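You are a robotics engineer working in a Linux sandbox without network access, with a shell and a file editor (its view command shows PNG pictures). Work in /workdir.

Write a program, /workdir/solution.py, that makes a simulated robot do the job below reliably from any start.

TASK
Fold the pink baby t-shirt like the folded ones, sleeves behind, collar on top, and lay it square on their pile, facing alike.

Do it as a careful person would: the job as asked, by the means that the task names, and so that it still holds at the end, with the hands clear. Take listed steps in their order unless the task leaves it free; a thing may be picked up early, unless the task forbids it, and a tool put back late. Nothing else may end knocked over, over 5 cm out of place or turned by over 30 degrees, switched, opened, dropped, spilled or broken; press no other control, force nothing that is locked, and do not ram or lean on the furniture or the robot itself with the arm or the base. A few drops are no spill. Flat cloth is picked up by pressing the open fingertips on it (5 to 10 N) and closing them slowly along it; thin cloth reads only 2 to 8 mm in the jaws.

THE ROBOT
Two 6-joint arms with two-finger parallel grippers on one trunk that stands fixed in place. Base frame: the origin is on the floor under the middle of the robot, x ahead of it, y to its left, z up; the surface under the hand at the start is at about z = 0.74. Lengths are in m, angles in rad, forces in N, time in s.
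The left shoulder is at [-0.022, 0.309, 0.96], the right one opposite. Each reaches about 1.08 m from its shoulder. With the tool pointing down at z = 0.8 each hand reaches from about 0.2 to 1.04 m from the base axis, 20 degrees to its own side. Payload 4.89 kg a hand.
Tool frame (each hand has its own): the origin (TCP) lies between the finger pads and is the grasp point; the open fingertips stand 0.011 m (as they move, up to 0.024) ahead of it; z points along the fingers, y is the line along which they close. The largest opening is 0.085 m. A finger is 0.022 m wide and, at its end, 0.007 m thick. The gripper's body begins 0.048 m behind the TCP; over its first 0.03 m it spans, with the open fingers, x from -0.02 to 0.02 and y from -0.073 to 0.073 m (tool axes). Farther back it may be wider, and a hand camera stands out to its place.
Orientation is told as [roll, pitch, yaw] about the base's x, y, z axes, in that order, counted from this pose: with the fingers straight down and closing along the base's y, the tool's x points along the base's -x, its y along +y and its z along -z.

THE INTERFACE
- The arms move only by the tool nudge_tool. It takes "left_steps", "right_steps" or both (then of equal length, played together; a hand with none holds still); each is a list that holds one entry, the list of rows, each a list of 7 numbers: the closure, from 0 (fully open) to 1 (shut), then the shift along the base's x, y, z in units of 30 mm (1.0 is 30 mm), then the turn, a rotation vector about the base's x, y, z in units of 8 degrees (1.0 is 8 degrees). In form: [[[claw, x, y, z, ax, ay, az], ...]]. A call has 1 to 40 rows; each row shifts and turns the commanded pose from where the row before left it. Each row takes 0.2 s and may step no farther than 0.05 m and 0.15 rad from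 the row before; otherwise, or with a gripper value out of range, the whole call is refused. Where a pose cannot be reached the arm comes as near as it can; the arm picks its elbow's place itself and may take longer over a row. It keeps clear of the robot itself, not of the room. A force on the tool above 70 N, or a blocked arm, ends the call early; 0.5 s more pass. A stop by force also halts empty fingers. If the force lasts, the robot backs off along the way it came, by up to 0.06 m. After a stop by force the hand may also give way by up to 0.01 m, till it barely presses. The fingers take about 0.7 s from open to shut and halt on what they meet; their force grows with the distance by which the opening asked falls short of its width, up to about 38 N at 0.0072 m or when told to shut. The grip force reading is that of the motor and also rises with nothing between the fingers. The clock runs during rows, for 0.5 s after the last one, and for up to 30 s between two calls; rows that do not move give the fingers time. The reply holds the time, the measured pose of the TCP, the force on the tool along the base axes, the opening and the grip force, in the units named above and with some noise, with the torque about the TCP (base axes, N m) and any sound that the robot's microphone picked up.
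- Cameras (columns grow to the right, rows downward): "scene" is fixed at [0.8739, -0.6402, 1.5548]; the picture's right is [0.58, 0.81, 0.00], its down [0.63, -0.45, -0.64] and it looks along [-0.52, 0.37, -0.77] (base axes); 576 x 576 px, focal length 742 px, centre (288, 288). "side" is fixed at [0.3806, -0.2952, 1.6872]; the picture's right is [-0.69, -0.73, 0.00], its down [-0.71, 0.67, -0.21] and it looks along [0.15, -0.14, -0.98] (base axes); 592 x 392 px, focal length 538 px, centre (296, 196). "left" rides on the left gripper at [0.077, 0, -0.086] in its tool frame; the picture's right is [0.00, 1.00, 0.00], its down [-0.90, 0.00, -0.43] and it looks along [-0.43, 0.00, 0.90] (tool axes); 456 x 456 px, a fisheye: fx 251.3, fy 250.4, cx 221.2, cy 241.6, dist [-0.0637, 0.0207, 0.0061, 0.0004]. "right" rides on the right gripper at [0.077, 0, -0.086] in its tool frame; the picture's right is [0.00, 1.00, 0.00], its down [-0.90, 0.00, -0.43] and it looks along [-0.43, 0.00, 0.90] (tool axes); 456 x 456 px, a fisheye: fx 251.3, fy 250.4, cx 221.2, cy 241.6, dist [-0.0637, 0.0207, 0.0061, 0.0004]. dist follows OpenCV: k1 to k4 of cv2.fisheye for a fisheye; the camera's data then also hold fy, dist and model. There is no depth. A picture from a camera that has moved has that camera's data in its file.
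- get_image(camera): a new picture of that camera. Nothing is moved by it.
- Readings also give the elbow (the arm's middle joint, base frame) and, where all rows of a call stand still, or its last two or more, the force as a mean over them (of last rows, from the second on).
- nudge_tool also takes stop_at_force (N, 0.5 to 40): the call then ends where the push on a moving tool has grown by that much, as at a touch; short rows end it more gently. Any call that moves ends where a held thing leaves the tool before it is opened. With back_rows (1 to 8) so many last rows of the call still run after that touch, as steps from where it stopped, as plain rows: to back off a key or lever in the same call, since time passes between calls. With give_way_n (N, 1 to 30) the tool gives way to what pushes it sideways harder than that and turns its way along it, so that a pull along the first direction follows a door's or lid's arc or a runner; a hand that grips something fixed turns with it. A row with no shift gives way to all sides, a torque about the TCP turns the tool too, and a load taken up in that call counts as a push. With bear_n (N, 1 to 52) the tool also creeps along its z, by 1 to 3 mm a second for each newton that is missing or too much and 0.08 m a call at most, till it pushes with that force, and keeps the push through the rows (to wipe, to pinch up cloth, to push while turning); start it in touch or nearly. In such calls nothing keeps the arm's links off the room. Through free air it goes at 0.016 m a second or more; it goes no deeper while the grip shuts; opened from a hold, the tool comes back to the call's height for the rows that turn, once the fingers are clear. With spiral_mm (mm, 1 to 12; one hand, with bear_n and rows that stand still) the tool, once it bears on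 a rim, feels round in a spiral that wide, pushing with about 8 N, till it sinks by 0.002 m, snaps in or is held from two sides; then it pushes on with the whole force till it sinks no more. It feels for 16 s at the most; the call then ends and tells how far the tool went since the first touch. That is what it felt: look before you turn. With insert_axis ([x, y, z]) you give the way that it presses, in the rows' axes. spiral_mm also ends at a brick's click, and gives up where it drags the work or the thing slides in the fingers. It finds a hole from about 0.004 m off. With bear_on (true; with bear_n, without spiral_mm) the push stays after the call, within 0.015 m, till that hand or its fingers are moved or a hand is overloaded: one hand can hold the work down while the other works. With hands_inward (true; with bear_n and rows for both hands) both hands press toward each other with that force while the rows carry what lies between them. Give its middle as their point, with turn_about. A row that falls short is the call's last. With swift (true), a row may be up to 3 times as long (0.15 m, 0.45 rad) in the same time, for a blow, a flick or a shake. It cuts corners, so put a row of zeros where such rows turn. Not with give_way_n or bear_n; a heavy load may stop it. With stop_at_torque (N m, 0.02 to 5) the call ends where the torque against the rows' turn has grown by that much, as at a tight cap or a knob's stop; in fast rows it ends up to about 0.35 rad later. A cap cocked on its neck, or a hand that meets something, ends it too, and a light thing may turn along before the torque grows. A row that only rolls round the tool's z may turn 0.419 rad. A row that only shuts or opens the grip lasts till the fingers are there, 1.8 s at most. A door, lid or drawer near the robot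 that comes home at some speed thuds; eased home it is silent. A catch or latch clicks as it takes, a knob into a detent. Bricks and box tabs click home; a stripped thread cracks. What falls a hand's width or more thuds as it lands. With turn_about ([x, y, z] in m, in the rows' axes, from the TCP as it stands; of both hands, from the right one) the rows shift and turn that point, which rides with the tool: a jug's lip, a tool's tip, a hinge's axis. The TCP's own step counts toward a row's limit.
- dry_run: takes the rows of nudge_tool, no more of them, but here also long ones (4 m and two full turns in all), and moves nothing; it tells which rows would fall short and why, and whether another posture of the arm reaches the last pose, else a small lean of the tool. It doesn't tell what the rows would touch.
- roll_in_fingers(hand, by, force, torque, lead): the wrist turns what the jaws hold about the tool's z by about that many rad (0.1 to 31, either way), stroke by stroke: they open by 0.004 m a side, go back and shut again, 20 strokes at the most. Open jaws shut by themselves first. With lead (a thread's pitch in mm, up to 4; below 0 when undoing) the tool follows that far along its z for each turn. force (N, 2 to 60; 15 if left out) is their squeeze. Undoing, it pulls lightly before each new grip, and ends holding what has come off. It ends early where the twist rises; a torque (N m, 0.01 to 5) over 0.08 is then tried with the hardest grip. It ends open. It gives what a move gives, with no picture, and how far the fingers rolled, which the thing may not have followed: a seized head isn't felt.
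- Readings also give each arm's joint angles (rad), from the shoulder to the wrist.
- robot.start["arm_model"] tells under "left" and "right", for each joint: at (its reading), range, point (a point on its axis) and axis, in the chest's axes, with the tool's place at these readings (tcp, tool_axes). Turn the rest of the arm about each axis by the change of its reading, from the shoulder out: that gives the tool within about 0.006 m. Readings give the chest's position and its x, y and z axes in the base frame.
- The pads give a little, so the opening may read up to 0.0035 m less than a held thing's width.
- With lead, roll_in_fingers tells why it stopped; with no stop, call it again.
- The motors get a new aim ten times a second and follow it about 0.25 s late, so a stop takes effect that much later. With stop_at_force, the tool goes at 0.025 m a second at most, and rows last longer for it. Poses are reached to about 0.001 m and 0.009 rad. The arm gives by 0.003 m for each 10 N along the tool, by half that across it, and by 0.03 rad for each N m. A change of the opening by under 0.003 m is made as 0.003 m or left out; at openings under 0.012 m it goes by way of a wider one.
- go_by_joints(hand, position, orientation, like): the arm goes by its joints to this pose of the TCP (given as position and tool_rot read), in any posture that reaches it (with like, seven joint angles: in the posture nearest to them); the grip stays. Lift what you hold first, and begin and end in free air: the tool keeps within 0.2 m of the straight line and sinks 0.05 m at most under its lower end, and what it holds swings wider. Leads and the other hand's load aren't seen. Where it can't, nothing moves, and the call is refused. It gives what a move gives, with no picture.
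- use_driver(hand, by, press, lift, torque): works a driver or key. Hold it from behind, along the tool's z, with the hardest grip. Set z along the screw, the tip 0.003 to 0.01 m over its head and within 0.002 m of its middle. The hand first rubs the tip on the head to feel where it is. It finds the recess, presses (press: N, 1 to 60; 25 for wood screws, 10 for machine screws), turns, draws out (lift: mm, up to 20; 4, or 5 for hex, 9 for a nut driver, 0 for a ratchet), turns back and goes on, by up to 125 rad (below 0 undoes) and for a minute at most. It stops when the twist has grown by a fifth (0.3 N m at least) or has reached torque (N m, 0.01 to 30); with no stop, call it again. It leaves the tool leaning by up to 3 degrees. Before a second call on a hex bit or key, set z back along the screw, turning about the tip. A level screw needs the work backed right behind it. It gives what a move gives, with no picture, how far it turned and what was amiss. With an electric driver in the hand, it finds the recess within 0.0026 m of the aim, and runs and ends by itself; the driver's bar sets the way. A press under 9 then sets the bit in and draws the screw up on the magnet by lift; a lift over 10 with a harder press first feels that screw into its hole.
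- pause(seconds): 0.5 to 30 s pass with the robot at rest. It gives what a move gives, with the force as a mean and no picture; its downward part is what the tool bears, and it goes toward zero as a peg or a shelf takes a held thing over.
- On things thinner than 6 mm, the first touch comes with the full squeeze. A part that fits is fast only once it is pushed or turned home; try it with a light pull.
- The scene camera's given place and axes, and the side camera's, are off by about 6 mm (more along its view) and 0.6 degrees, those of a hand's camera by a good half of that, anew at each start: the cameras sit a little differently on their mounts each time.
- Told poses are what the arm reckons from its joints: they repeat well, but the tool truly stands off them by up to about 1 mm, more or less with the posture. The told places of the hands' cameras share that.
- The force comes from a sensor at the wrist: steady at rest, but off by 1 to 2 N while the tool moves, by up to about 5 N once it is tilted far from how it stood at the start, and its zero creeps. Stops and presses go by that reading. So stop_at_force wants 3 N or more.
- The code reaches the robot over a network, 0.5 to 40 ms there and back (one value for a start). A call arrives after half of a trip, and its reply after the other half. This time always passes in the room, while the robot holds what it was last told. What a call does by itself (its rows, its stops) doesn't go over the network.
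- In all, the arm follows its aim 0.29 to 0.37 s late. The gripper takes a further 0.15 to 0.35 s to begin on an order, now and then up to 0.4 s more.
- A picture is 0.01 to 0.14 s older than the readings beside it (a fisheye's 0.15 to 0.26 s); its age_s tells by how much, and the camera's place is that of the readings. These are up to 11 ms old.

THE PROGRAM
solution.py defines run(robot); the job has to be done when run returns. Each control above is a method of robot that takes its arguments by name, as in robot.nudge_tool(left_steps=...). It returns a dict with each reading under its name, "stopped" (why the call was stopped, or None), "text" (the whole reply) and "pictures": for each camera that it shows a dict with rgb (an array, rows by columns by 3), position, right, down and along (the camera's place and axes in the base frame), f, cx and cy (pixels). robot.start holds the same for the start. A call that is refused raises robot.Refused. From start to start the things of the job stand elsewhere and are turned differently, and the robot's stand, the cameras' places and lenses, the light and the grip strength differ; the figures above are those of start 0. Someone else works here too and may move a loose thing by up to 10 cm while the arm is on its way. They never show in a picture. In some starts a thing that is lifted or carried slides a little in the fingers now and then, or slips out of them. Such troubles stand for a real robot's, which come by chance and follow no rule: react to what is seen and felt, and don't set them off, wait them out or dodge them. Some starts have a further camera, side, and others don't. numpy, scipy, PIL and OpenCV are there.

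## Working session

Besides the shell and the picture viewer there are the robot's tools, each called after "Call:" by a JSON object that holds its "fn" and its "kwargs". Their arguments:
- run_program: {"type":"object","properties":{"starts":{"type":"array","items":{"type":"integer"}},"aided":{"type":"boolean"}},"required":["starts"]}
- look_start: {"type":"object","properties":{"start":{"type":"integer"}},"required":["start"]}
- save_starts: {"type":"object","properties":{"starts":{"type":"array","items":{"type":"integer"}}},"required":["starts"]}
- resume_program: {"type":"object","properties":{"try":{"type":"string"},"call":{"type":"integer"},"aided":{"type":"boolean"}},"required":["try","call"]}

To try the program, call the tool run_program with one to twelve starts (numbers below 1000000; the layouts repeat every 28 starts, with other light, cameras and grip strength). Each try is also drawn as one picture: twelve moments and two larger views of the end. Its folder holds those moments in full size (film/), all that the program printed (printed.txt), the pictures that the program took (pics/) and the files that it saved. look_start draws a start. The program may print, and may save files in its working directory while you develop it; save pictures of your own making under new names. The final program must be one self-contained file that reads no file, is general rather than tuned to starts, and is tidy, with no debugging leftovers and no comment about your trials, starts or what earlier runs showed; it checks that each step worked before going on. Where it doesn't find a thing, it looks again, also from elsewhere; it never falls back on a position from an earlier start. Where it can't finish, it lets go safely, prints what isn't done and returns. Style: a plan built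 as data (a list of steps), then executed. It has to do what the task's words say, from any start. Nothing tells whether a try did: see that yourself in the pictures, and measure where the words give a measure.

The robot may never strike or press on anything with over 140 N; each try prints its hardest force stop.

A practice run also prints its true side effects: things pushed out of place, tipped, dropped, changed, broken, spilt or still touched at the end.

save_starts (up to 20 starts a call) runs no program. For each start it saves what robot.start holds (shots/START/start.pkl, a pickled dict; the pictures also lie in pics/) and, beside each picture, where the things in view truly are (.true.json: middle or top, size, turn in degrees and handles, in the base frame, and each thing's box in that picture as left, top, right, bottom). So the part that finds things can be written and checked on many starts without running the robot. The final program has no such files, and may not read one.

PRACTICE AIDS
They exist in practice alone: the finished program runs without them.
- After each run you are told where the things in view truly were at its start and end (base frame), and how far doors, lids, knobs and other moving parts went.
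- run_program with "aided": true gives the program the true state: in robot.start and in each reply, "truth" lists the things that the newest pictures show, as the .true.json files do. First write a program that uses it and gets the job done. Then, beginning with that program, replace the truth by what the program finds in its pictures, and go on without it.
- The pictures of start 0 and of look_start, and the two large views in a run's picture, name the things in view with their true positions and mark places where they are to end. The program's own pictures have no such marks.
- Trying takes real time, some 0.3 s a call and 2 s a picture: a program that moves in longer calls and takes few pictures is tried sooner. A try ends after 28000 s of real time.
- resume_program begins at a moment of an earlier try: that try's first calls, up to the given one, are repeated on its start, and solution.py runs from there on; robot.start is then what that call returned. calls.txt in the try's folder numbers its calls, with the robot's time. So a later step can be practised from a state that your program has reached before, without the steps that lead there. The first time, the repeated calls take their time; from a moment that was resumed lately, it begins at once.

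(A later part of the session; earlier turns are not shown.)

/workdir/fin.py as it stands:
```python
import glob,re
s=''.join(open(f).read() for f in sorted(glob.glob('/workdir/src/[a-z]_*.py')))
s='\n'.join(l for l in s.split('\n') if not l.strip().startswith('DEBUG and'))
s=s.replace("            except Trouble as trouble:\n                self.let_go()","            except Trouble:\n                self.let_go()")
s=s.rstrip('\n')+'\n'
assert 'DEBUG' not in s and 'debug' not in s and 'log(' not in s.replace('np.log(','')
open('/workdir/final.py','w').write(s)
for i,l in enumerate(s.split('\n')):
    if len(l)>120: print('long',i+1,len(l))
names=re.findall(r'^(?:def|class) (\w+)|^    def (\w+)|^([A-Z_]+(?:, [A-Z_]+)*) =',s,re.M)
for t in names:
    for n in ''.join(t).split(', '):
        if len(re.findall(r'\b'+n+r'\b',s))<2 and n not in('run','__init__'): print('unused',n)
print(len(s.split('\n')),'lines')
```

```bash
cd /workdir; python fin.py; wc -l final.py; sed -n 1,520p final.py
```

```text
1248 lines
1247 final.py
"""Fold the pink baby t-shirt and lay it on the pile of folded ones.

Every fold is made by gravity: both hands pinch the cloth on the line of the
fold, lift it till it hangs, and lay it down so that the flap ends underneath.
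After each step a hand camera looks at the shirt from above, and the plan goes
on from the last step whose result it shows. A pile that one of the arms cannot
reach is slid nearer for the last step and slid back afterwards.
"""
from collections import namedtuple
from functools import partial
from itertools import permutations, product

import cv2
import numpy as np
from scipy import ndimage
from scipy.optimize import least_squares
from scipy.spatial.transform import Rotation

HANDS = ("left", "right")
SIDE = {"left": 1.0, "right": -1.0}
TABLE_Z = 0.74


class Trouble(Exception):
    """A step did not go as it should."""


class Slip(Trouble):
    """A hand has no hold of the cloth."""


def unit(angle):
    return np.stack([np.cos(angle), np.sin(angle)], -1)


def left_of(v):
    return np.stack([-v[..., 1], v[..., 0]], -1)


def heading(v):
    return np.arctan2(v[..., 1], v[..., 0])


def wrap(angle):
    return (angle + np.pi) % (2 * np.pi) - np.pi


def norm(v):
    return np.linalg.norm(v, axis=-1)


# ---------------------------------------------------------------- arm model
# A pose is [x, y, z, yaw, lean x, lean y]: the place of the shut fingertips,
# the turn about the vertical, and the angle by which the fingers point aside.

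TIP = 0.024                       # shut fingertips ahead of the TCP
TIP_TO_WRIST = 0.266
UPPER_ARM, FOREARM, WRIST_LINK = 0.425, 0.392, 0.100
SHOULDER_OFFSET, WRIST_OFFSET = 0.138, 0.134
STRETCH = UPPER_ARM + FOREARM - 0.008
MOST_ROLL = 2.9
BASE = {h: np.array([0.06, 0.42 * SIDE[h], 0.96]) for h in HANDS}
PARK = {h: np.array([0.42, 0.42 * SIDE[h], 1.05, 0.0, 0.0, 0.0]) for h in HANDS}
UP = np.array([0.0, 0.0, 1.0])
FINGERS_DOWN = np.diag([-1.0, 1.0, -1.0])

# Balls that cover a hand: x, y, z from the fingertips in tool axes, radius.
HAND_BALLS = np.array([
    [0, 0, -0.030, 0.020], [0, 0.045, -0.090, 0.025], [0, -0.045, -0.090, 0.025],
    [0.077, 0, -0.110, 0.028], [-0.045, 0, -0.160, 0.028], [0, 0, -0.120, 0.042],
    [0, 0, -0.170, 0.042], [0, 0, -0.220, 0.042], [0, 0, -0.266, 0.045], [0, 0, -0.300, 0.042]])


def pose_of(xy, z, yaw, lean=(0.0, 0.0)):
    return np.array([xy[0], xy[1], z, yaw, lean[0], lean[1]])


def turn_of(pose):
    """The turn of each pose away from 'fingers straight down'."""
    flat = np.reshape(pose, (-1, 6))
    lean = np.stack([flat[:, 5], -flat[:, 4], 0 * flat[:, 4]], -1)
    return Rotation.from_rotvec(lean) * Rotation.from_rotvec(flat[:, 3:4] * UP)


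def axes_of(pose):
    return (turn_of(pose).as_matrix() @ FINGERS_DOWN).reshape(pose.shape[:-1] + (3, 3))


Posture = namedtuple("Posture", "axes wrist link inward ahead forearm_end spare roll")


def posture(hand, pose):
    """Where the wrist's joints stand, how much reach is to spare, and the last joint's angle."""
    axes = axes_of(pose)
    wrist = pose[..., :3] - TIP_TO_WRIST * axes[..., 2]
    out = (wrist - BASE[hand])[..., :2]
    swing = heading(out) + SIDE[hand] * np.arcsin(np.minimum(WRIST_OFFSET / norm(out), 1.0))
    ahead = np.stack([np.cos(swing), np.sin(swing), 0 * swing], -1)
    aside = np.cross(UP, ahead)
    link = np.cross(axes[..., 2], aside)
    link /= norm(link)[..., None]
    inward = -SIDE[hand] * aside
    forearm_end = wrist - WRIST_LINK * link - WRIST_OFFSET * inward
    span = norm(forearm_end - BASE[hand])
    roll = np.arctan2(-(link * axes[..., 1]).sum(-1), -(link * axes[..., 0]).sum(-1))
    roll = pose[..., 3] - swing + wrap(roll - pose[..., 3] + swing)
    return Posture(axes, wrist, link, inward, ahead, forearm_end,
                   np.minimum(STRETCH - span, span - 0.22), roll)


def unwound(hand, poses):
    """The poses, turned by whole turns so that the last joint stays near the middle of its range."""
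    roll = posture(hand, poses).roll.mean()
    return poses + [0, 0, 0, wrap(roll) - roll, 0, 0]


def nearer_hand(place):
    return min(HANDS, key=lambda hand: norm(place - BASE[hand][:2]))


def radial(hand, places):
    """The direction from the arm's base to these places."""
    return unit(heading(places[..., :2] - BASE[hand][:2]))


def within_reach(hand, poses, toward, most):
    """Each pose, leant just so far toward that side that the arm reaches it, and by how much."""
    amounts = np.linspace(0, 1, 15)[:, None] * most * np.ones(len(poses))
    tried = np.repeat(poses[None], len(amounts), 0)
    tried[..., 4:] += amounts[..., None] * toward
    pick = (posture(hand, tried).spare > 0.012).argmax(0), np.arange(len(poses))
    return tried[pick], amounts[pick]


def leant_out(hand, pose):
    """The pose, leant away from the arm's base if the arm does not reach it otherwise."""
    return within_reach(hand, pose[None], radial(hand, pose), 1.0)[0][0]


def arm_balls(hand, pose):
    """Centres and radii of balls that cover the arm, those of the hand first."""
    p = posture(hand, pose)
    out = p.forearm_end - BASE[hand]
    span = np.clip(norm(out), 0.1, UPPER_ARM + FOREARM)
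    rise = np.arctan2(out[..., 2], (out * p.ahead).sum(-1)) + np.arccos(
        np.clip((UPPER_ARM ** 2 + span ** 2 - FOREARM ** 2) / (2 * UPPER_ARM * span), -1, 1))
    elbow = BASE[hand] + UPPER_ARM * (np.cos(rise)[..., None] * p.ahead + np.sin(rise)[..., None] * UP)
    knuckle = p.wrist - WRIST_LINK * p.link
    shift = SHOULDER_OFFSET * p.inward
    bars = [(p.wrist, knuckle - 0.04 * p.link, 4, 0.045),
            (knuckle, p.forearm_end - 0.04 * p.inward, 4, 0.045),
            (p.forearm_end, elbow, 8, 0.047),
            (elbow + 1.2 * shift, BASE[hand] + shift, 6, 0.062)]
    centres = [pose[..., :3] + p.axes @ ball[:3] for ball in HAND_BALLS]
    radii = list(HAND_BALLS[:, 3])
    for a, b, count, radius in bars:
        centres += [a + (b - a) * k for k in np.linspace(0, 1, count)]
        radii += [radius] * count
    return np.stack(centres, -2), np.array(radii)


def ball_gap(first, second):
    """The least distance between two sets of balls."""
    (a, ra), (b, rb) = first, second
    squares = (a ** 2).sum(-1)[..., :, None] + (b ** 2).sum(-1)[..., None, :] - 2 * a @ np.swapaxes(b, -1, -2)
    return (np.sqrt(np.maximum(squares, 0)) - ra[:, None] - rb).min((-1, -2))


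def arm_gap(left, right):
    return ball_gap(arm_balls("left", left), arm_balls("right", right))


# ------------------------------------------------------------------- motion

ROW_SHIFT, ROW_TURN = 0.030, np.radians(8)     # the units of a row
MOST_TURN = 0.14                               # rad a row
FAST, CARRY, GENTLE, CREEP = 0.048, 0.040, 0.022, 0.005      # m a row
OPEN, READY, RELEASE, NARROW, SHUT = 0.0, 0.58, 0.65, 0.7, 1.0
CLOTH_GIVE = 0.0055                            # how far folded cloth gives under a light touch

# A waypoint: the poses of both hands, the step of the rows that lead there, and rows of rest.
Way = namedtuple("Way", "left right step rest", defaults=(FAST, 0))


def width_of(pair):
    return norm(pair[0, :2] - pair[1, :2])


def rows_between(start, ways):
    """The poses of both hands, row by row: an array of rows by hands by 6."""
    poses = [np.array(start)]
    for way in ways:
        a, b = poses[-1], np.array([way.left, way.right])
        turn = np.abs(b[:, 3] - a[:, 3]) + norm(b[:, 4:] - a[:, 4:])
        shift = norm(b[:, :3] - a[:, :3]) + TIP * norm(b[:, 4:] - a[:, 4:])
        count = int(np.ceil(max(shift.max() / way.step, turn.max() / MOST_TURN, 1)))
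        poses += [a + (b - a) * k / count for k in range(1, count + 1)] + [b] * way.rest
    return np.array(poses)


class Hands:
    """The two arms, driven by waypoints."""

    def __init__(self, robot):
        self.robot = robot
        self.reading = robot.start
        self.claw = {h: OPEN if self.opening(h) > 0.012 else SHUT for h in HANDS}
        self.told = {}

    def opening(self, hand):
        return self.reading[hand + "_opening"]

    def pose(self, hand):
        turn = Rotation.from_euler("xyz", self.reading[hand + "_tool_rot"])
        fingers = turn.apply(-UP)
        lean = fingers[:2] / np.sinc(np.arccos(np.clip(-fingers[2], -1, 1)) / np.pi)
        yaw = (Rotation.from_rotvec([-lean[1], lean[0], 0]) * turn).as_rotvec()[2]
        tip = self.reading[hand + "_position"] + TIP * fingers
        return unwound(hand, pose_of(tip, tip[2], yaw, lean))

    def poses(self):
        return np.array([self.pose(h) for h in HANDS])

    def call(self, rows, **options):
        steps = {h + "_steps": [np.round(r, 5).tolist()] for h, r in rows.items()}
        try:
            self.reading = self.robot.nudge_tool(**steps, **options)
        except self.robot.Refused as refusal:
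            raise Trouble(f"a move was refused: {refusal}")
        self.told.update({hand: r[-1][0] for hand, r in rows.items()})
        self.claw.update({hand: self.told[hand] for hand in rows})

    def follow(self, ways, **options):
        """Move both hands through the waypoints, and see that they have arrived."""
        poses = rows_between(self.poses(), ways)
        for first in range(0, len(poses) - 1, 40):
            part = poses[first:first + 41]
            rows = {}
            for i, hand in enumerate(HANDS):
                if np.ptp(poses[:, i], axis=0).max() < 1e-3 and self.claw[hand] == self.told.get(hand):
                    continue
                turn = turn_of(part[:, i])
                tcp = part[:, i, :3] + TIP * turn.apply(UP)
                rows[hand] = np.column_stack([
                    np.full(len(part) - 1, self.claw[hand]), np.diff(tcp, axis=0) / ROW_SHIFT,
                    (turn[1:] * turn[:-1].inv()).as_rotvec() / ROW_TURN])
            if not rows:
                return
            self.call(rows, **options)
            if "left the tool" in str(self.reading["stopped"]) and self.claw["left"] == self.claw["right"] == SHUT:
                raise Slip("the cloth slipped out of a hand")
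            if self.reading["stopped"] and "stop_at_force" in options:
                return
            if norm(self.poses()[:, :3] - part[-1, :, :3]).max() > 0.02:
                raise Trouble(f"the hands did not arrive ({self.reading['stopped']})")

    def grip(self, claw):
        self.call({hand: [[claw] + [0.0] * 6] for hand in HANDS})

    def pinch(self, hands=HANDS):
        """Press the fingertips on the cloth and close them slowly along it."""
        claws = [READY] * 3 + [0.7, 0.8, 0.9] + [SHUT] * 4
        self.call({hand: [[claw, 0, 0, -0.002, 0, 0, 0] for claw in claws] for hand in hands}, bear_n=7)

    def stretch(self, pair):
        """Draw the hands apart toward these poses till the cloth is taut, and give the width to keep."""
        self.follow([Way(*pair, CREEP)], stop_at_force=3)
        return width_of(self.poses()) - 0.008 if self.reading["stopped"] else width_of(pair)

    def press(self, hand, force, rows):
        self.call({hand: [[self.claw[hand]] + [0.0] * 6] * rows}, bear_n=force)

    def touch(self, hand):
        """Lower the fingers till they bear lightly on the cloth under them, and give its height."""
        self.press(hand, 5, 40)
        if self.reading[hand + "_contact_force"][2] < 2:
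            raise Trouble("the fingers touch nothing")
        return self.pose(hand)[2] + CLOTH_GIVE

    def holding(self):
        return [hand for hand in HANDS if self.claw[hand] == SHUT and self.opening(hand) > 0.0007]

    def check_hold(self):
        if len(self.holding()) < 2:
            raise Slip("a hand holds no cloth")

    def picture(self, camera):
        return self.robot.get_image(camera=camera)["pictures"][camera]


# ----------------------------------------------------------------- pictures


def project(picture, points):
    """The pixels at which a camera sees these points; negative where it doesn't."""
    rel = points - np.array(picture["position"])
    x, y, z = (rel @ np.array(picture[k]) for k in ("right", "down", "along"))
    r = np.hypot(x, y) + 1e-9
    angle = np.arctan2(r, z)
    if picture.get("model") == "fisheye":
        spread = angle * np.polyval(list(picture["dist"][::-1]) + [1.0], angle ** 2)
    else:
        spread = np.tan(np.minimum(angle, 1.0))
    pixels = np.stack([picture["cx"] + picture["f"] * spread * x / r,
                       picture["cy"] + picture.get("fy", picture["f"]) * spread * y / r], -1)
    return np.where(angle[..., None] < 0.95, pixels, -10.0).astype(np.float32)


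class Grid:
    """A square of cells on the table; rows run along x, columns along y."""

    def __init__(self, centre, half, cell):
        self.cell = cell
        self.size = int(2 * half / cell)
        self.origin = np.array(centre[:2]) - half

    def places(self, cells):
        return self.origin + self.cell * np.asarray(cells)

    def all_places(self):
        return self.places(np.moveaxis(np.indices((self.size, self.size)), 0, -1))

    def sample(self, image, places, outside=0.0):
        cells = np.moveaxis((places[None] - self.origin) / self.cell, -1, 0)
        return ndimage.map_coordinates(np.asarray(image, np.float32), cells, order=1, cval=outside)[0]


class TopView:
    """A picture redrawn as a map of the plane at height z."""

    def __init__(self, picture, grid, z):
        self.grid = grid
        places = grid.all_places()
        pixels = project(picture, np.dstack([places, np.full(places.shape[:2], z)]))
        rgb = cv2.GaussianBlur(picture["rgb"].astype(np.float32), (0, 0), 0.7)
        self.rgb = cv2.remap(rgb, pixels, None, cv2.INTER_LINEAR) + 1.0
        self.bright = self.rgb.mean(-1)
        self.red = np.log(self.rgb[..., 0] / self.rgb[..., 1])
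        self.blue = np.log(self.rgb[..., 2] / self.rgb[..., 1])


def blobs(mask, cell, least):
    """The connected parts of a mask with at least that area, the largest first."""
    labels, count = ndimage.label(mask)
    areas = np.bincount(labels.ravel(), minlength=count + 1)[1:] * cell ** 2
    return [labels == k + 1 for k in np.argsort(-areas) if areas[k] >= least]


def plainly_pink(view):
    return (view.bright > 70) & (view.red > 0.17) & (view.red < 0.6) & (view.blue > -0.02) & (view.blue < view.red)


def plainly_green(view):
    return (view.bright > 80) & (view.red < -0.05) & (view.blue < 0.03) & (view.blue > view.red - 0.03)


def plainly_wood(view):
    return (view.bright > 70) & (view.red > 0.0) & (view.red < 0.3) & (view.blue < -0.08) & (view.blue > -0.45)


def rough_place(pictures, test):
    """Where most pictures show a patch of the colour that passes the test."""
    grid = Grid((0.75, 0.0), 0.75, 0.005)
    votes = sum(ndimage.binary_opening(test(TopView(p, grid, TABLE_Z + 0.04)), iterations=2).astype(float)
                for p in pictures)
    votes = ndimage.uniform_filter(votes, 25)
    if votes.max() < 0.2:
        return None
    return grid.places(np.argwhere(blobs(votes > 0.7 * votes.max(), grid.cell, 0)[0]).mean(0))


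def typical(image, mask):
    return np.median(image[mask]) if mask.any() else np.nan


def pink_cells(view):
    """The cells whose colour is nearer to the shirt's than to the table's."""
    tint = view.red + view.blue
    pink, wood = plainly_pink(view), plainly_wood(view)
    return ((tint > 0.5 * typical(tint, pink) + 0.5 * typical(tint, wood)) & (view.red < 0.7)
            & (view.red > 0.5 * typical(view.red, pink)) & (view.bright > 0.4 * typical(view.bright, pink)))


def green_cells(view):
    """The cells whose colour is nearer to that of the pile's top than to the table's."""
    tint = view.blue - view.red
    green, wood = plainly_green(view), plainly_wood(view)
    return ((tint > 0.6 * typical(tint, green) + 0.4 * typical(tint, wood)) & (view.red < 0.08)
            & (view.bright > 0.5 * typical(view.bright, green)))


def table_cells(view):
    wood = plainly_wood(view)
    return ((np.hypot(view.red - typical(view.red, wood), view.blue - typical(view.blue, wood)) < 0.13)
            & (view.bright > 0.55 * typical(view.bright, wood)))


def top_height(pictures, place):
    """The height at which two pictures agree best about the pattern round a place."""
    grid = Grid(place, 0.05, 0.0015)
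    heights = np.arange(TABLE_Z, TABLE_Z + 0.15, 0.002)
    scores = []
    for z in heights:
        views = [TopView(picture, grid, z).bright for picture in pictures]
        scores.append(np.corrcoef([(v - ndimage.gaussian_filter(v, 6)).ravel() for v in views])[0, 1])
    return heights[np.nanargmax(scores)]


# ------------------------------------------------------------------- shapes
# A frame lies on a garment: s runs from its lower edge toward the collar, n to the left of that.


class Frame(namedtuple("Frame", "origin angle")):
    def at(self, s, n=0.0):
        ahead = unit(np.asarray(self.angle))
        return self.origin + np.asarray(s)[..., None] * ahead + np.asarray(n)[..., None] * left_of(ahead)

    def local(self, places):
        """s and n of these places."""
        ahead = unit(self.angle)
        return (places - self.origin) @ np.column_stack([ahead, left_of(ahead)])


def outline(*halves):
    """Points just outside and inside the edges of a shape, as rows of s, n and distance.

    Each half is a list of lines; the first lies left of the middle, the last right of it.
    """
    rows = []
    for side, half in ((1.0, halves[0]), (-1.0, halves[-1])):
        for line in half:
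            line = np.array(line) * [1.0, side]
            for a, b in zip(line[:-1], line[1:]):
                count = int(np.ceil(norm(b - a) / 0.008))
                edge = a + (b - a) * (np.arange(count)[:, None] + 0.5) / count
                outward = side * left_of(b - a) / norm(b - a)
                rows += [np.column_stack([edge + d * outward, np.full(count, d)]) for d in (-0.003, 0.003)]
    return np.vstack(rows)


CELL = 0.0015
HALF_WIDTH = 0.1315
FLAT_PRINT, HALVED_PRINT = 0.230, 0.063      # s of the print
PRINT_CELLS = 550                            # its area
CUFF = np.vstack([outline([[(0, 0), (0, 0.040), (0.012, 0.040)]])]
                 + [(s, n, 0.008) for s in (0.0, 0.003) for n in (-0.048, 0.048)])
HEM = outline([[(0, 0), (0, HALF_WIDTH), (0.08, HALF_WIDTH)]])
FLAT = outline([[(0, 0), (0, HALF_WIDTH), (0.16, HALF_WIDTH)],
                [(0.308, 0.115), (0.327, 0.075), (0.343, 0.050), (0.332, 0.030), (0.328, 0.0)]])
HALVED = outline([[(0, 0), (0, 0.125)], [(0.160, 0.090), (0.168, 0.050), (0.165, 0.0)]])
PACKET = outline([[(0, 0), (0.003, 0.052), (0.016, 0.069), (0.100, 0.080), (0.147, 0.077), (0.162, 0.062),
                   (0.170, 0.042), (0.163, 0.015), (0.163, 0)]])

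Fit = namedtuple("Fit", "frame misfit")


class Silhouette:
    """The outline of a thing on a grid."""

    def __init__(self, mask, grid):
        self.grid = grid
        self.mask = mask
        gap = ndimage.distance_transform_edt(~self.mask) - ndimage.distance_transform_edt(self.mask)
        self.field = ndimage.gaussian_filter(gap - 0.5 * np.sign(gap), 1.0) * grid.cell
        self.cover = ndimage.gaussian_filter(mask.astype(np.float32), 0.02 / grid.cell)
        self.area = self.mask.sum() * grid.cell ** 2
        self.centre = grid.places(np.argwhere(self.mask).mean(0))
        contours = cv2.findContours(self.mask.astype(np.uint8), cv2.RETR_EXTERNAL, cv2.CHAIN_APPROX_NONE)[0]
        self.rim = grid.places(max(contours, key=len)[::2, 0, ::-1])

    def distance(self, places):
        """How far these places lie outside; negative inside."""
        return self.grid.sample(self.field, places, outside=0.1)

    def reach(self, place, direction):
        """How far it is from a place inside to the edge."""
        steps = np.arange(0.0, 0.4, 0.001)
        return steps[np.argmax(self.distance(place + steps[:, None] * direction) > 0)]

    def inward(self, places):
        """The directions from these places on the edge into the cloth."""
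        return unit(heading(np.stack([self.grid.sample(slope, places) for slope in np.gradient(self.cover)], -1)))

    def corners(self):
        """The places on the edge with the least cloth round them."""
        shares = self.grid.sample(self.cover, self.rim)
        found = []
        while shares.min() < 0.41:
            found.append(self.rim[np.argmin(shares)])
            shares[norm(self.rim - found[-1]) < 0.06] = np.inf
        return found

    def fits(self, shape, count=4):
        """The best ways to lay a shape on this outline, each at another place."""
        def errors(x):
            return self.distance(Frame(x[..., None, :2], x[..., 2:]).at(shape[:, 0], shape[:, 1])) - shape[:, 2]

        base = np.abs(shape[shape[:, 0] < 0.004, 1]).max()
        span = int(0.3 * base / self.grid.cell)
        chords = np.roll(self.rim, -span, 0) - np.roll(self.rim, span, 0)
        guesses = np.column_stack([self.rim, heading(left_of(chords))])
        costs = np.minimum(np.abs(errors(guesses)), 0.03).mean(-1)
        found = []
        while len(found) < count and np.isfinite(costs).any():
            guess = guesses[np.argmin(costs)]
            costs[norm(self.rim - guess[:2]) < base] = np.inf
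            x = least_squares(errors, guess, loss="soft_l1", f_scale=0.003, x_scale=[1, 1, 5], diff_step=1e-4,
                              max_nfev=20).x
            found.append(Fit(Frame(x[:2], wrap(x[2])), np.percentile(np.abs(errors(x)), 95)))
        return sorted(found, key=lambda fit: fit.misfit)


def largest_patch(cells, grid, least):
    """The outline of the largest patch of these cells, if it has at least that area."""
    patches = blobs(ndimage.binary_opening(cells, iterations=2), grid.cell, least)
    return Silhouette(ndimage.binary_fill_holes(patches[0]), grid) if patches else None


PILE_LENGTH, PILE_WIDTH = 0.175, 0.16
MOST_GREEN = 0.006      # the area of the pile's top that may show beside the laid shirt
```

```bash
cd /workdir; sed -n 520,900p final.py
```

```text
MOST_GREEN = 0.006      # the area of the pile's top that may show beside the laid shirt


class Pile(namedtuple("Pile", "frame top")):
    @property
    def centre(self):
        return self.frame.at(PILE_LENGTH / 2)

    def distance(self, places):
        """How far these places lie beside the pile."""
        inside = self.frame.local(places) - [PILE_LENGTH / 2, 0.0]
        return norm(np.maximum(np.abs(inside) - [PILE_LENGTH / 2, PILE_WIDTH / 2], 0))

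    def shifted(self, shift):
        return Pile(Frame(self.frame.origin + shift, self.frame.angle), self.top)


def free_room(pictures, pile):
    """The part of the table that is bare or has just the shirt or the pile on it."""
    grid = Grid((0.75, 0.0), 0.8, 0.005)
    free = pile.distance(grid.all_places()) < 0.035
    for picture in pictures:
        view = TopView(picture, grid, TABLE_Z)
        shirt = ndimage.binary_dilation(ndimage.binary_opening(plainly_pink(view), iterations=2), iterations=4)
        free = free | ndimage.binary_opening(table_cells(view) | shirt, iterations=6)
    return Silhouette(ndimage.binary_closing(free, iterations=2), grid)


# shirt: its outline; floor: the height of what it lies on; print_place: the middle of its print,
# if that shows; green: the area of the pile's top that shows; pile; held: where the hands last let go
Sight = namedtuple("Sight", "shirt floor print_place green pile held")


def read_shirt(picture, place, floor, pile, held):
    """What a picture shows of the shirt near that place, or None."""
    view = TopView(picture, Grid(place, 0.36, CELL), floor + (0.006 if floor == TABLE_Z else 0.014))
    cells = pink_cells(view)
    shirt = largest_patch(ndimage.binary_closing(cells, iterations=3), view.grid, 0.012)
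    if shirt is None:
        return None
    white = ndimage.binary_erosion(shirt.mask, iterations=5) & ~cells & (view.bright > typical(view.bright, cells))
    palest = np.argwhere(white)[np.argsort(view.red[white])[:PRINT_CELLS]]
    print_place = view.grid.places(palest.mean(0)) if len(palest) > 0.08 * PRINT_CELLS else None
    green = ndimage.binary_opening(plainly_green(view), iterations=2) & (pile.distance(view.grid.all_places()) < 0.1)
    return Sight(shirt, floor, print_place, green.sum() * CELL ** 2, pile, held)


def faults_of(sight):
    """What is amiss with the shirt as a neatly folded one on the pile."""
    if sight.floor == TABLE_Z:
        return ["does not lie on the pile"]
    frame = sight.pile.frame
    rim = frame.local(sight.shirt.rim)
    size = np.ptp(rim, axis=0)
    overhang = np.array([[0.0, -PILE_WIDTH / 2] - rim.min(0), rim.max(0) - [PILE_LENGTH, PILE_WIDTH / 2]])
    checks = {
        "has not the size of the others": np.abs(size - [PILE_LENGTH, PILE_WIDTH]).max() > 0.025,
        "is not flush with the pile": overhang.max() > 0.022 or overhang.min() < -0.025 or sight.green > MOST_GREEN,
        "is not square": sight.shirt.area < 0.85 * size.prod(),
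        "does not show its front in the middle":
            sight.print_place is None or norm(sight.print_place - frame.at(HALVED_PRINT)) > 0.03}
    return [fault for fault, found in checks.items() if found]


# --------------------------------------------------------------------- plan
# In each step both hands pinch the shirt, lift it and lay it down again, dragging it across
# the line between them. Seen from the first grip to the second, they drag to the left.
#   find:   reads the possible holds off the shirt as it lies; none where the step does not apply
#   grips:  s and n of the two pinches on the shirt
#   lift:   waypoints: how far along the drag from the pinch, and how high
#   lay:    waypoints: how far along the drag from the end (for both pinches or for each), and how high
#   ends:   s and n of the pinches once laid, where they differ from the grips
#   needs:  s and n of the corners of the room that it takes on the table; none if it goes on the pile
#   then:   the number of the step of the plan that it prepares
#   pats:   s and n of the places that are patted flat afterwards
#   taut:   whether the hands move apart only as far as the cloth lets them
#   sides:  1, and -1 if the step may be mirrored
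#   splays: how far the hands may lean apart, in the order tried

Step = namedtuple("Step", "name find grips lift lay ends needs then pats taut sides splays",
                  defaults=(None, None, None, (), False, (1.0,), (0.0, 0.2)))

# places: of both pinches; outward: the heading of each pleat, away from the other hand;
# ends: s and n of both pinches once laid; frame: that of the shirt, where it is known;
# side: -1 for the mirrored step; sense: -1 to turn the shirt over; floor: the height of the pinches
Hold = namedtuple("Hold", "places outward ends frame side sense floor cost", defaults=(None, 1.0, 1.0, TABLE_Z, 0.0))


def plain_hold(step, frame, side=1.0, floor=TABLE_Z):
    """The hold of a step on a shirt that lies just so."""
    grips, ends = (np.array(points)[::int(side)] * [1.0, side] for points in (step.grips, step.ends or step.grips))
    places = frame.at(*grips.T)
    return Hold(places, heading(places - places[::-1]), ends, frame, side, floor=floor)


def set_in(shirt, place, direction, depth):
    """The place, shifted so that it lies that deep inside the edge in this direction."""
    inside = place - 0.02 * direction
    return place + np.clip(shirt.reach(inside, direction) - 0.02 - depth, -0.015, 0.015) * direction


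def face_up_fit(sight, shape, tolerance, chest):
    """The frame of the shirt if it has this shape and shows its print on the chest."""
    if sight.print_place is None or sight.floor > TABLE_Z:
        return None
    for fit in sight.shirt.fits(shape):
        if fit.misfit < tolerance and (np.abs(fit.frame.local(sight.print_place) - [chest, 0]) < [0.02, 0.03]).all():
            return fit.frame
    return None


def find_cuffs(step, sight):
    """A pinch at the upper end of each cuff, which is where the sleeve's edge runs on farther."""
    cuffs = [fit.frame for fit in sight.shirt.fits(CUFF, 6) if fit.misfit < 0.0035][:2]
    if len(cuffs) < 2:
        return []
    places = []
    for cuff in cuffs:
        along = np.linspace(0.015, 0.045, 7)
        side = min((1, -1), key=lambda k: np.abs(sight.shirt.distance(cuff.at(along, k * 0.040))).mean())
        places.append(cuff.at(0.014, side * 0.024))
    order = np.argsort([-place[1] for place in places])
    outward = np.array([cuff.angle + np.pi for cuff in cuffs])
    return [Hold(np.array(places)[order], outward[order] + twist, np.array(step.grips), cost=2 * norm(twist))
            for twist in ((0.0, 0.0), (-0.5, 0.0), (0.5, 0.0), (0.0, -0.5), (0.0, 0.5))]


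def hem_hold(step, shirt, frame, width):
    """Pinches just inside both ends of a hem that lies so."""
    hold = plain_hold(step, frame)
    places = frame.at(hold.ends[:, 0], hold.ends[:, 1] * width / (2 * HALF_WIDTH))
    places = [set_in(shirt, set_in(shirt, place, -unit(frame.angle), 0.013), unit(outward), 0.017)
              for place, outward in zip(places, hold.outward)]
    return hold._replace(places=np.array(places))


def find_hem(step, sight):
    """A pinch at each end of the hem; a shirt that lies open without showing its print is turned over."""
    fit = sight.shirt.fits(HEM)[0]
    if fit.misfit > 0.012 or sight.shirt.area < 0.055:
        return []
    hold = hem_hold(step, sight.shirt, fit.frame, 2 * HALF_WIDTH)
    if sight.print_place is None and sight.shirt.area > 0.078:
        hold = hold._replace(ends=hold.ends[::-1], sense=-1.0)
    return [hold]


def find_middle(step, sight):
    """Pinches on the line of the cross fold, measured from the print."""
    frame = face_up_fit(sight, FLAT, 0.016, FLAT_PRINT)
    if frame is None:
        return []
    return [plain_hold(step, frame._replace(origin=frame.at(frame.local(sight.print_place)[0] - FLAT_PRINT)))]


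def find_side(step, sight):
    """Pinches on the line of either side fold, measured from the print."""
    frame = face_up_fit(sight, HALVED, 0.016, HALVED_PRINT)
    if frame is None:
        return []
    frame = frame._replace(origin=frame.at(0.0, frame.local(sight.print_place)[1] - 0.002))
    return [plain_hold(step, frame, side) for side in step.sides]


def find_on_pile(step, sight):
    holds = [plain_hold(step, sight.pile.frame, side, sight.floor) for side in step.sides]
    return [hold for hold in holds if sight.floor > TABLE_Z and sight.shirt.distance(hold.places).max() < 0]


def find_edge(step, sight, most_doubt):
    """A free straight edge that is about as long as the hem and has cloth behind it all along."""
    shirt, holds = sight.shirt, []
    for tips in map(np.array, permutations(shirt.corners(), 2)):
        frame, width = Frame(tips.mean(0), heading(left_of(tips[0] - tips[1]))), width_of(tips)
        crooked = np.abs(shirt.distance(np.linspace(*tips, 20))).mean()
        behind = frame.at(*np.meshgrid(np.linspace(0.02, 0.1, 5), np.linspace(-0.45, 0.45, 12) * width))
        bare = (shirt.distance(behind.reshape(-1, 2)) > 0).mean()
        held = sum(norm(tips - place).min() < 0.05 for place in sight.held)
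        doubt = 100 * crooked + 3 * bare + 12 * abs(width - 0.25) + 0.2 * held ** 3
        if doubt < most_doubt and shirt.area > 0.035 and sight.pile.distance(tips).min() > 0.03:
            holds.append(hem_hold(step, shirt, frame, width)._replace(cost=10 * doubt))
    return holds


def find_far_corners(step, sight):
    """The two corners that lie farthest out on the side away from where the shirt was last held."""
    shirt, holds = sight.shirt, []
    away = Frame(shirt.centre, heading(shirt.centre - sight.held.mean(0)))
    for tips in map(np.array, permutations(shirt.corners(), 2)):
        s, n = away.local(tips).T
        if width_of(tips) > 0.13 and sight.pile.distance(tips).min() > 0.04:
            holds.append(Hold(tips + 0.018 * shirt.inward(tips), heading(tips - tips[::-1]), np.array(step.grips),
                              cost=-40 * (s.sum() + 1.3 * np.ptp(n))))
    return sorted(holds, key=lambda hold: hold.cost)[:16]


def both_sides(corners):
    return corners + [(s, -n) for s, n in corners[::-1]]


LONG_LAY = [(-0.34, 0.37), (-0.34, 0.31), (-0.075, 0.046), (0.0, 0.011)]
CLOSE_SPLAYS = (0.2, 0.26, 0.33, 0.0, 0.42, 0.5)

PLAN = [
    Step("spread it by the cuffs", find_cuffs, then=1, taut=True,
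         grips=[(0.20, 0.188), (0.20, -0.188)],
         lift=[(0.0, 0.085), (0.0, 0.36)],
         lay=[(-0.27, 0.35), (-0.27, 0.236), (-0.07, 0.036), (0.0, 0.011)],
         needs=both_sides([(-0.03, 0.13), (0.2, 0.2), (0.23, 0.05)])),
    Step("lay it flat by the hem", find_hem, then=2,
         grips=[(0.013, -0.1135), (0.013, 0.1135)],
         lift=[(-0.03, 0.056), (-0.21, 0.37)],
         lay=LONG_LAY,
         needs=both_sides([(0, 0.13), (0.1, 0.13), (0.19, 0.165), (0.243, 0.205), (0.34, 0.05)])),
    Step("fold the lower half behind", find_middle, then=3,
         grips=[(0.168, -0.105), (0.168, 0.105)],
         lift=[(0.0, 0.06), (0.0, 0.25)],
         lay=[(-0.17, 0.23), (-0.163, 0.165), (-0.033, 0.035), (0.0, 0.008)],
         ends=[(0.015, -0.105), (0.015, 0.105)],
         needs=both_sides([(0, 0.15), (0.075, 0.205), (0.175, 0.05)])),
    Step("fold the sleeves behind, onto the pile", find_side, sides=(1.0, -1.0), splays=CLOSE_SPLAYS,
         grips=[(0.022, 0.075), (0.143, 0.075)],
         lift=[(-0.015, 0.05), (-0.135, 0.33)],
         lay=[(0.015, 0.30), (0.0, 0.265), ((-0.12, -0.10), 0.195), ((-0.19, -0.16), 0.145),
              ((-0.125, -0.11), 0.118), (-0.03, 0.035), (0.0, 0.016)],
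         ends=[(0.026, 0.060), (0.147, 0.060)],
         pats=[(0.032, -0.056)]),
]

# For a shirt to which no step of the plan applies.
REMEDIES = [
    Step("take it off the pile", find_on_pile, then=3, sides=(1.0, -1.0), splays=CLOSE_SPLAYS,
         grips=[(0.026, 0.055), (0.147, 0.055)],
         lift=[(-0.015, 0.05), (-0.06, 0.33)],
         lay=[(-0.29, 0.37), (-0.29, 0.27), (-0.06, 0.04), (0.0, 0.014)],
         needs=[(0.0, 0.09), (0.18, 0.09), (0.18, -0.2), (0.0, -0.2)]),
    PLAN[1]._replace(name="lay it out by a straight edge", find=partial(find_edge, most_doubt=1.15)),
    Step("shake it out by the far corners", find_far_corners, then=1, taut=True,
         grips=[(0.013, -0.188), (0.013, 0.188)],
         lift=[(0.0, 0.085), (0.0, 0.40)],
         lay=LONG_LAY,
         needs=both_sides([(0, 0.19), (0.25, 0.17), (0.33, 0.05)])),
    PLAN[1]._replace(name="lay it out by any edge", find=partial(find_edge, most_doubt=2.0)),
]


# ------------------------------------------------------------------- routes

# The poses of both hands (an array of waypoints by hands by 6) over the pinch, at it, through
# the lift and the carry, through the lay, and clear above its end.
Route = namedtuple("Route", "cost poses")
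HOVER = 0.07
CARRY_POINTS = 2
NO_WAY = 100.0
GAP, GAP_AHEAD = 0.02, 0.028      # between the arms, in the step at hand and as planned for the next
LADEN_LEAN = 0.45      # keeps the hand off the shirt while the fingertips push the pile under it


def is_clear(hand, poses, pile):
    """Whether the arm reaches all these poses without touching the table or the pile."""
    stance = posture(hand, poses)
    centres, radii = arm_balls(hand, poses)
    ground = np.full(centres.shape[:-1], TABLE_Z)
    if pile:
        ground[pile.distance(centres[..., :2]) < radii + 0.01] = pile.top
    return bool(stance.spare.min() > 0.004 and np.abs(stance.roll).max() < MOST_ROLL
                and (centres[..., 2] - radii > ground + 0.002).all())


def is_safe(rows, pile):
    return (all(is_clear(hand, rows[:, i], pile) for i, hand in enumerate(HANDS))
            and arm_gap(rows[:, 0], rows[:, 1]).min() > 0.008)


def rows_through(poses):
    return rows_between(poses[0], [Way(*pair) for pair in poses[1:]])


def drawn_in(poses, width):
    """The poses of both hands, no farther apart than that; the hand with more reach to spare yields."""
    yields = np.argmax([posture(hand, poses[:, i]).spare.mean() for i, hand in enumerate(HANDS)])
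    line = poses[:, yields, :2] - poses[:, 1 - yields, :2]
    poses = poses.copy()
    poses[:, yields, :2] -= line * np.maximum(1 - width / norm(line), 0)[:, None]
    return poses


def track(step, hold, target, surface):
    """The places, heights and pleat headings of both pinches, waypoint by waypoint."""
    def shifted(places, path, sense):
        across = sense * left_of(places[1] - places[0]) / width_of(places)
        return [places + np.reshape(u, (-1, 1))[::int(hold.side)] * across for u, _ in path]

    ends = target.at(hold.ends[:, 0], hold.ends[:, 1])
    if hold.frame:
        ends += (ends - ends[::-1]) * (width_of(hold.places) / width_of(ends) - 1) / 2
    lift = [(0.0, HOVER), (0.0, 0.005 if hold.floor == TABLE_Z else 0.015)] + step.lift
    lay = step.lay + [(step.lay[-1][0] + 0.005, 0.08)]
    before, after = shifted(hold.places, lift, 1.0), shifted(ends, lay, hold.sense)
    lines = before[-1][1] - before[-1][0], ends[1] - ends[0]
    turn = wrap(heading(lines[1]) - heading(lines[0]))
    shares = np.linspace(0, 1, CARRY_POINTS + 2)[1:-1]
    between = []
    for k in shares:
        line = unit(heading(lines[0]) + k * turn) * ((1 - k) * norm(lines[0]) + k * norm(lines[1]))
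        between.append((1 - k) * before[-1].mean(0) + k * after[0].mean(0) + np.outer([-0.5, 0.5], line))
    low, high = hold.floor + np.array([z for _, z in lift]), surface + np.array([z for _, z in lay])
    heights = np.concatenate([low, low[-1] + shares * (high[0] - low[-1]), high])
    turns = turn + wrap(heading(ends - ends[::-1]) - turn - hold.outward)
    progress = np.concatenate([np.zeros(len(lift)), shares, np.ones(len(lay))])
    return np.array(before + between + after), heights, hold.outward + progress[:, None] * turns


def hand_routes(hand, places, heights, outward, splay, pile):
    """The ways for one hand to follow a track, with its camera on the outer or the inner side."""
    toward, most = radial(hand, places), np.where(heights > heights[-2] + 0.05, 1.15, 0.7)
    toward[:2] = unit(outward[0]) * np.sign(unit(outward[0]) @ toward[0])
    most[:2] = 0.55
    poses = np.column_stack([places, heights, outward, -splay * unit(outward)])
    poses, leans = within_reach(hand, poses, toward, most)
    poses[:2, 4:] = poses[np.argmax(leans[:2]), 4:]
    poses[-2, 2] += 0.02 * abs(poses[-2, 4:] @ left_of(unit(outward[-2])))
    cost = 3 * norm(poses[1, 4:]) ** 2 + 2 * leans[-2] ** 2 + (leans ** 2).mean()
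    routes = []
    for camera_inside in (0, 1):
        poses = unwound(hand, poses + [0, 0, 0, np.pi, 0, 0])
        if is_clear(hand, poses, pile):
            routes.append(Route(cost + 0.03 * camera_inside + 0.02 * abs(posture(hand, poses).roll.mean()), poses))
    return routes


def best_route(step, hold, target, pile, wanted_gap):
    """The easiest way for the two hands to do a step, or None; the arms may fall a little short of that gap."""
    places, heights, outward = track(step, hold, target, TABLE_Z if step.needs else pile.top)
    routes = []
    for order in ((0, 1), (1, 0)):
        line = places[:, order[0]] - places[:, order[1]]
        if (line[:, 1] < -0.6 * norm(line)).any():
            continue
        options = {hand: [] for hand in HANDS}
        widest = 0.0
        for splay in step.splays:
            for hand, k in zip(HANDS, order):
                options[hand] += [(route, arm_balls(hand, route.poses))
                                  for route in hand_routes(hand, places[:, k], heights, outward[:, k], splay, pile)]
            for (left, a), (right, b) in product(options["left"], options["right"]):
                gap = ball_gap(a, b).min()
                widest = max(widest, gap)
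                if gap > wanted_gap - 0.01:
                    routes.append(Route(left.cost + right.cost + 5 * max(0.045 - gap, 0) + (gap < wanted_gap),
                                        np.stack([left.poses, right.poses], 1)))
            if widest > wanted_gap or not (options["left"] or options["right"]):
                break
    return min(routes, key=lambda route: route.cost, default=None)


def free_places(step, side, room, piles):
    """For each direction, a few frames near both arms where the laid shirt has room, and what each costs."""
    corners = np.array(step.needs + step.needs[:1]) * [1.0, side]
    rim = np.vstack([np.linspace(a, b, 5)[:-1] for a, b in zip(corners[:-1], corners[1:])] + [corners.mean(0)])
    centres = room.grid.all_places()[::4, ::4].reshape(-1, 2)
    centres = centres[room.distance(centres) < -0.06]
    far = sum(np.maximum(norm(centres - BASE[h][:2]) - 0.6, 0) ** 2 for h in HANDS)
    for angle in np.radians(np.arange(-180, 180, 15)):
        origins = centres - rim[-1, 0] * unit(angle) - rim[-1, 1] * left_of(unit(angle))
        points = Frame(origins[:, None], angle).at(rim[:, 0], rim[:, 1])
        slack = np.min([-room.distance(points)] + [pile.distance(points) - 0.015 for pile in piles], (0, 2))
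        crowding = (np.maximum(0.03 - slack, 0) / 0.03) ** 2
        rank = np.where(slack > -0.008, crowding + 5 * far, np.inf)
        for _ in range(4):
            best = np.argmin(rank)
            if np.isfinite(rank[best]):
                yield Frame(origins[best], angle), crowding[best]
            rank[norm(centres - centres[best]) < 0.04] = np.inf


def cost_ahead(step, frame, pile, floor=TABLE_Z):
    """What a step costs if the shirt lies so."""
    target = frame if step.needs else pile.frame
    routes = [best_route(step, plain_hold(step, frame, side, floor), target, pile, GAP_AHEAD) for side in step.sides]
    return min((route.cost for route in routes if route), default=NO_WAY)
```

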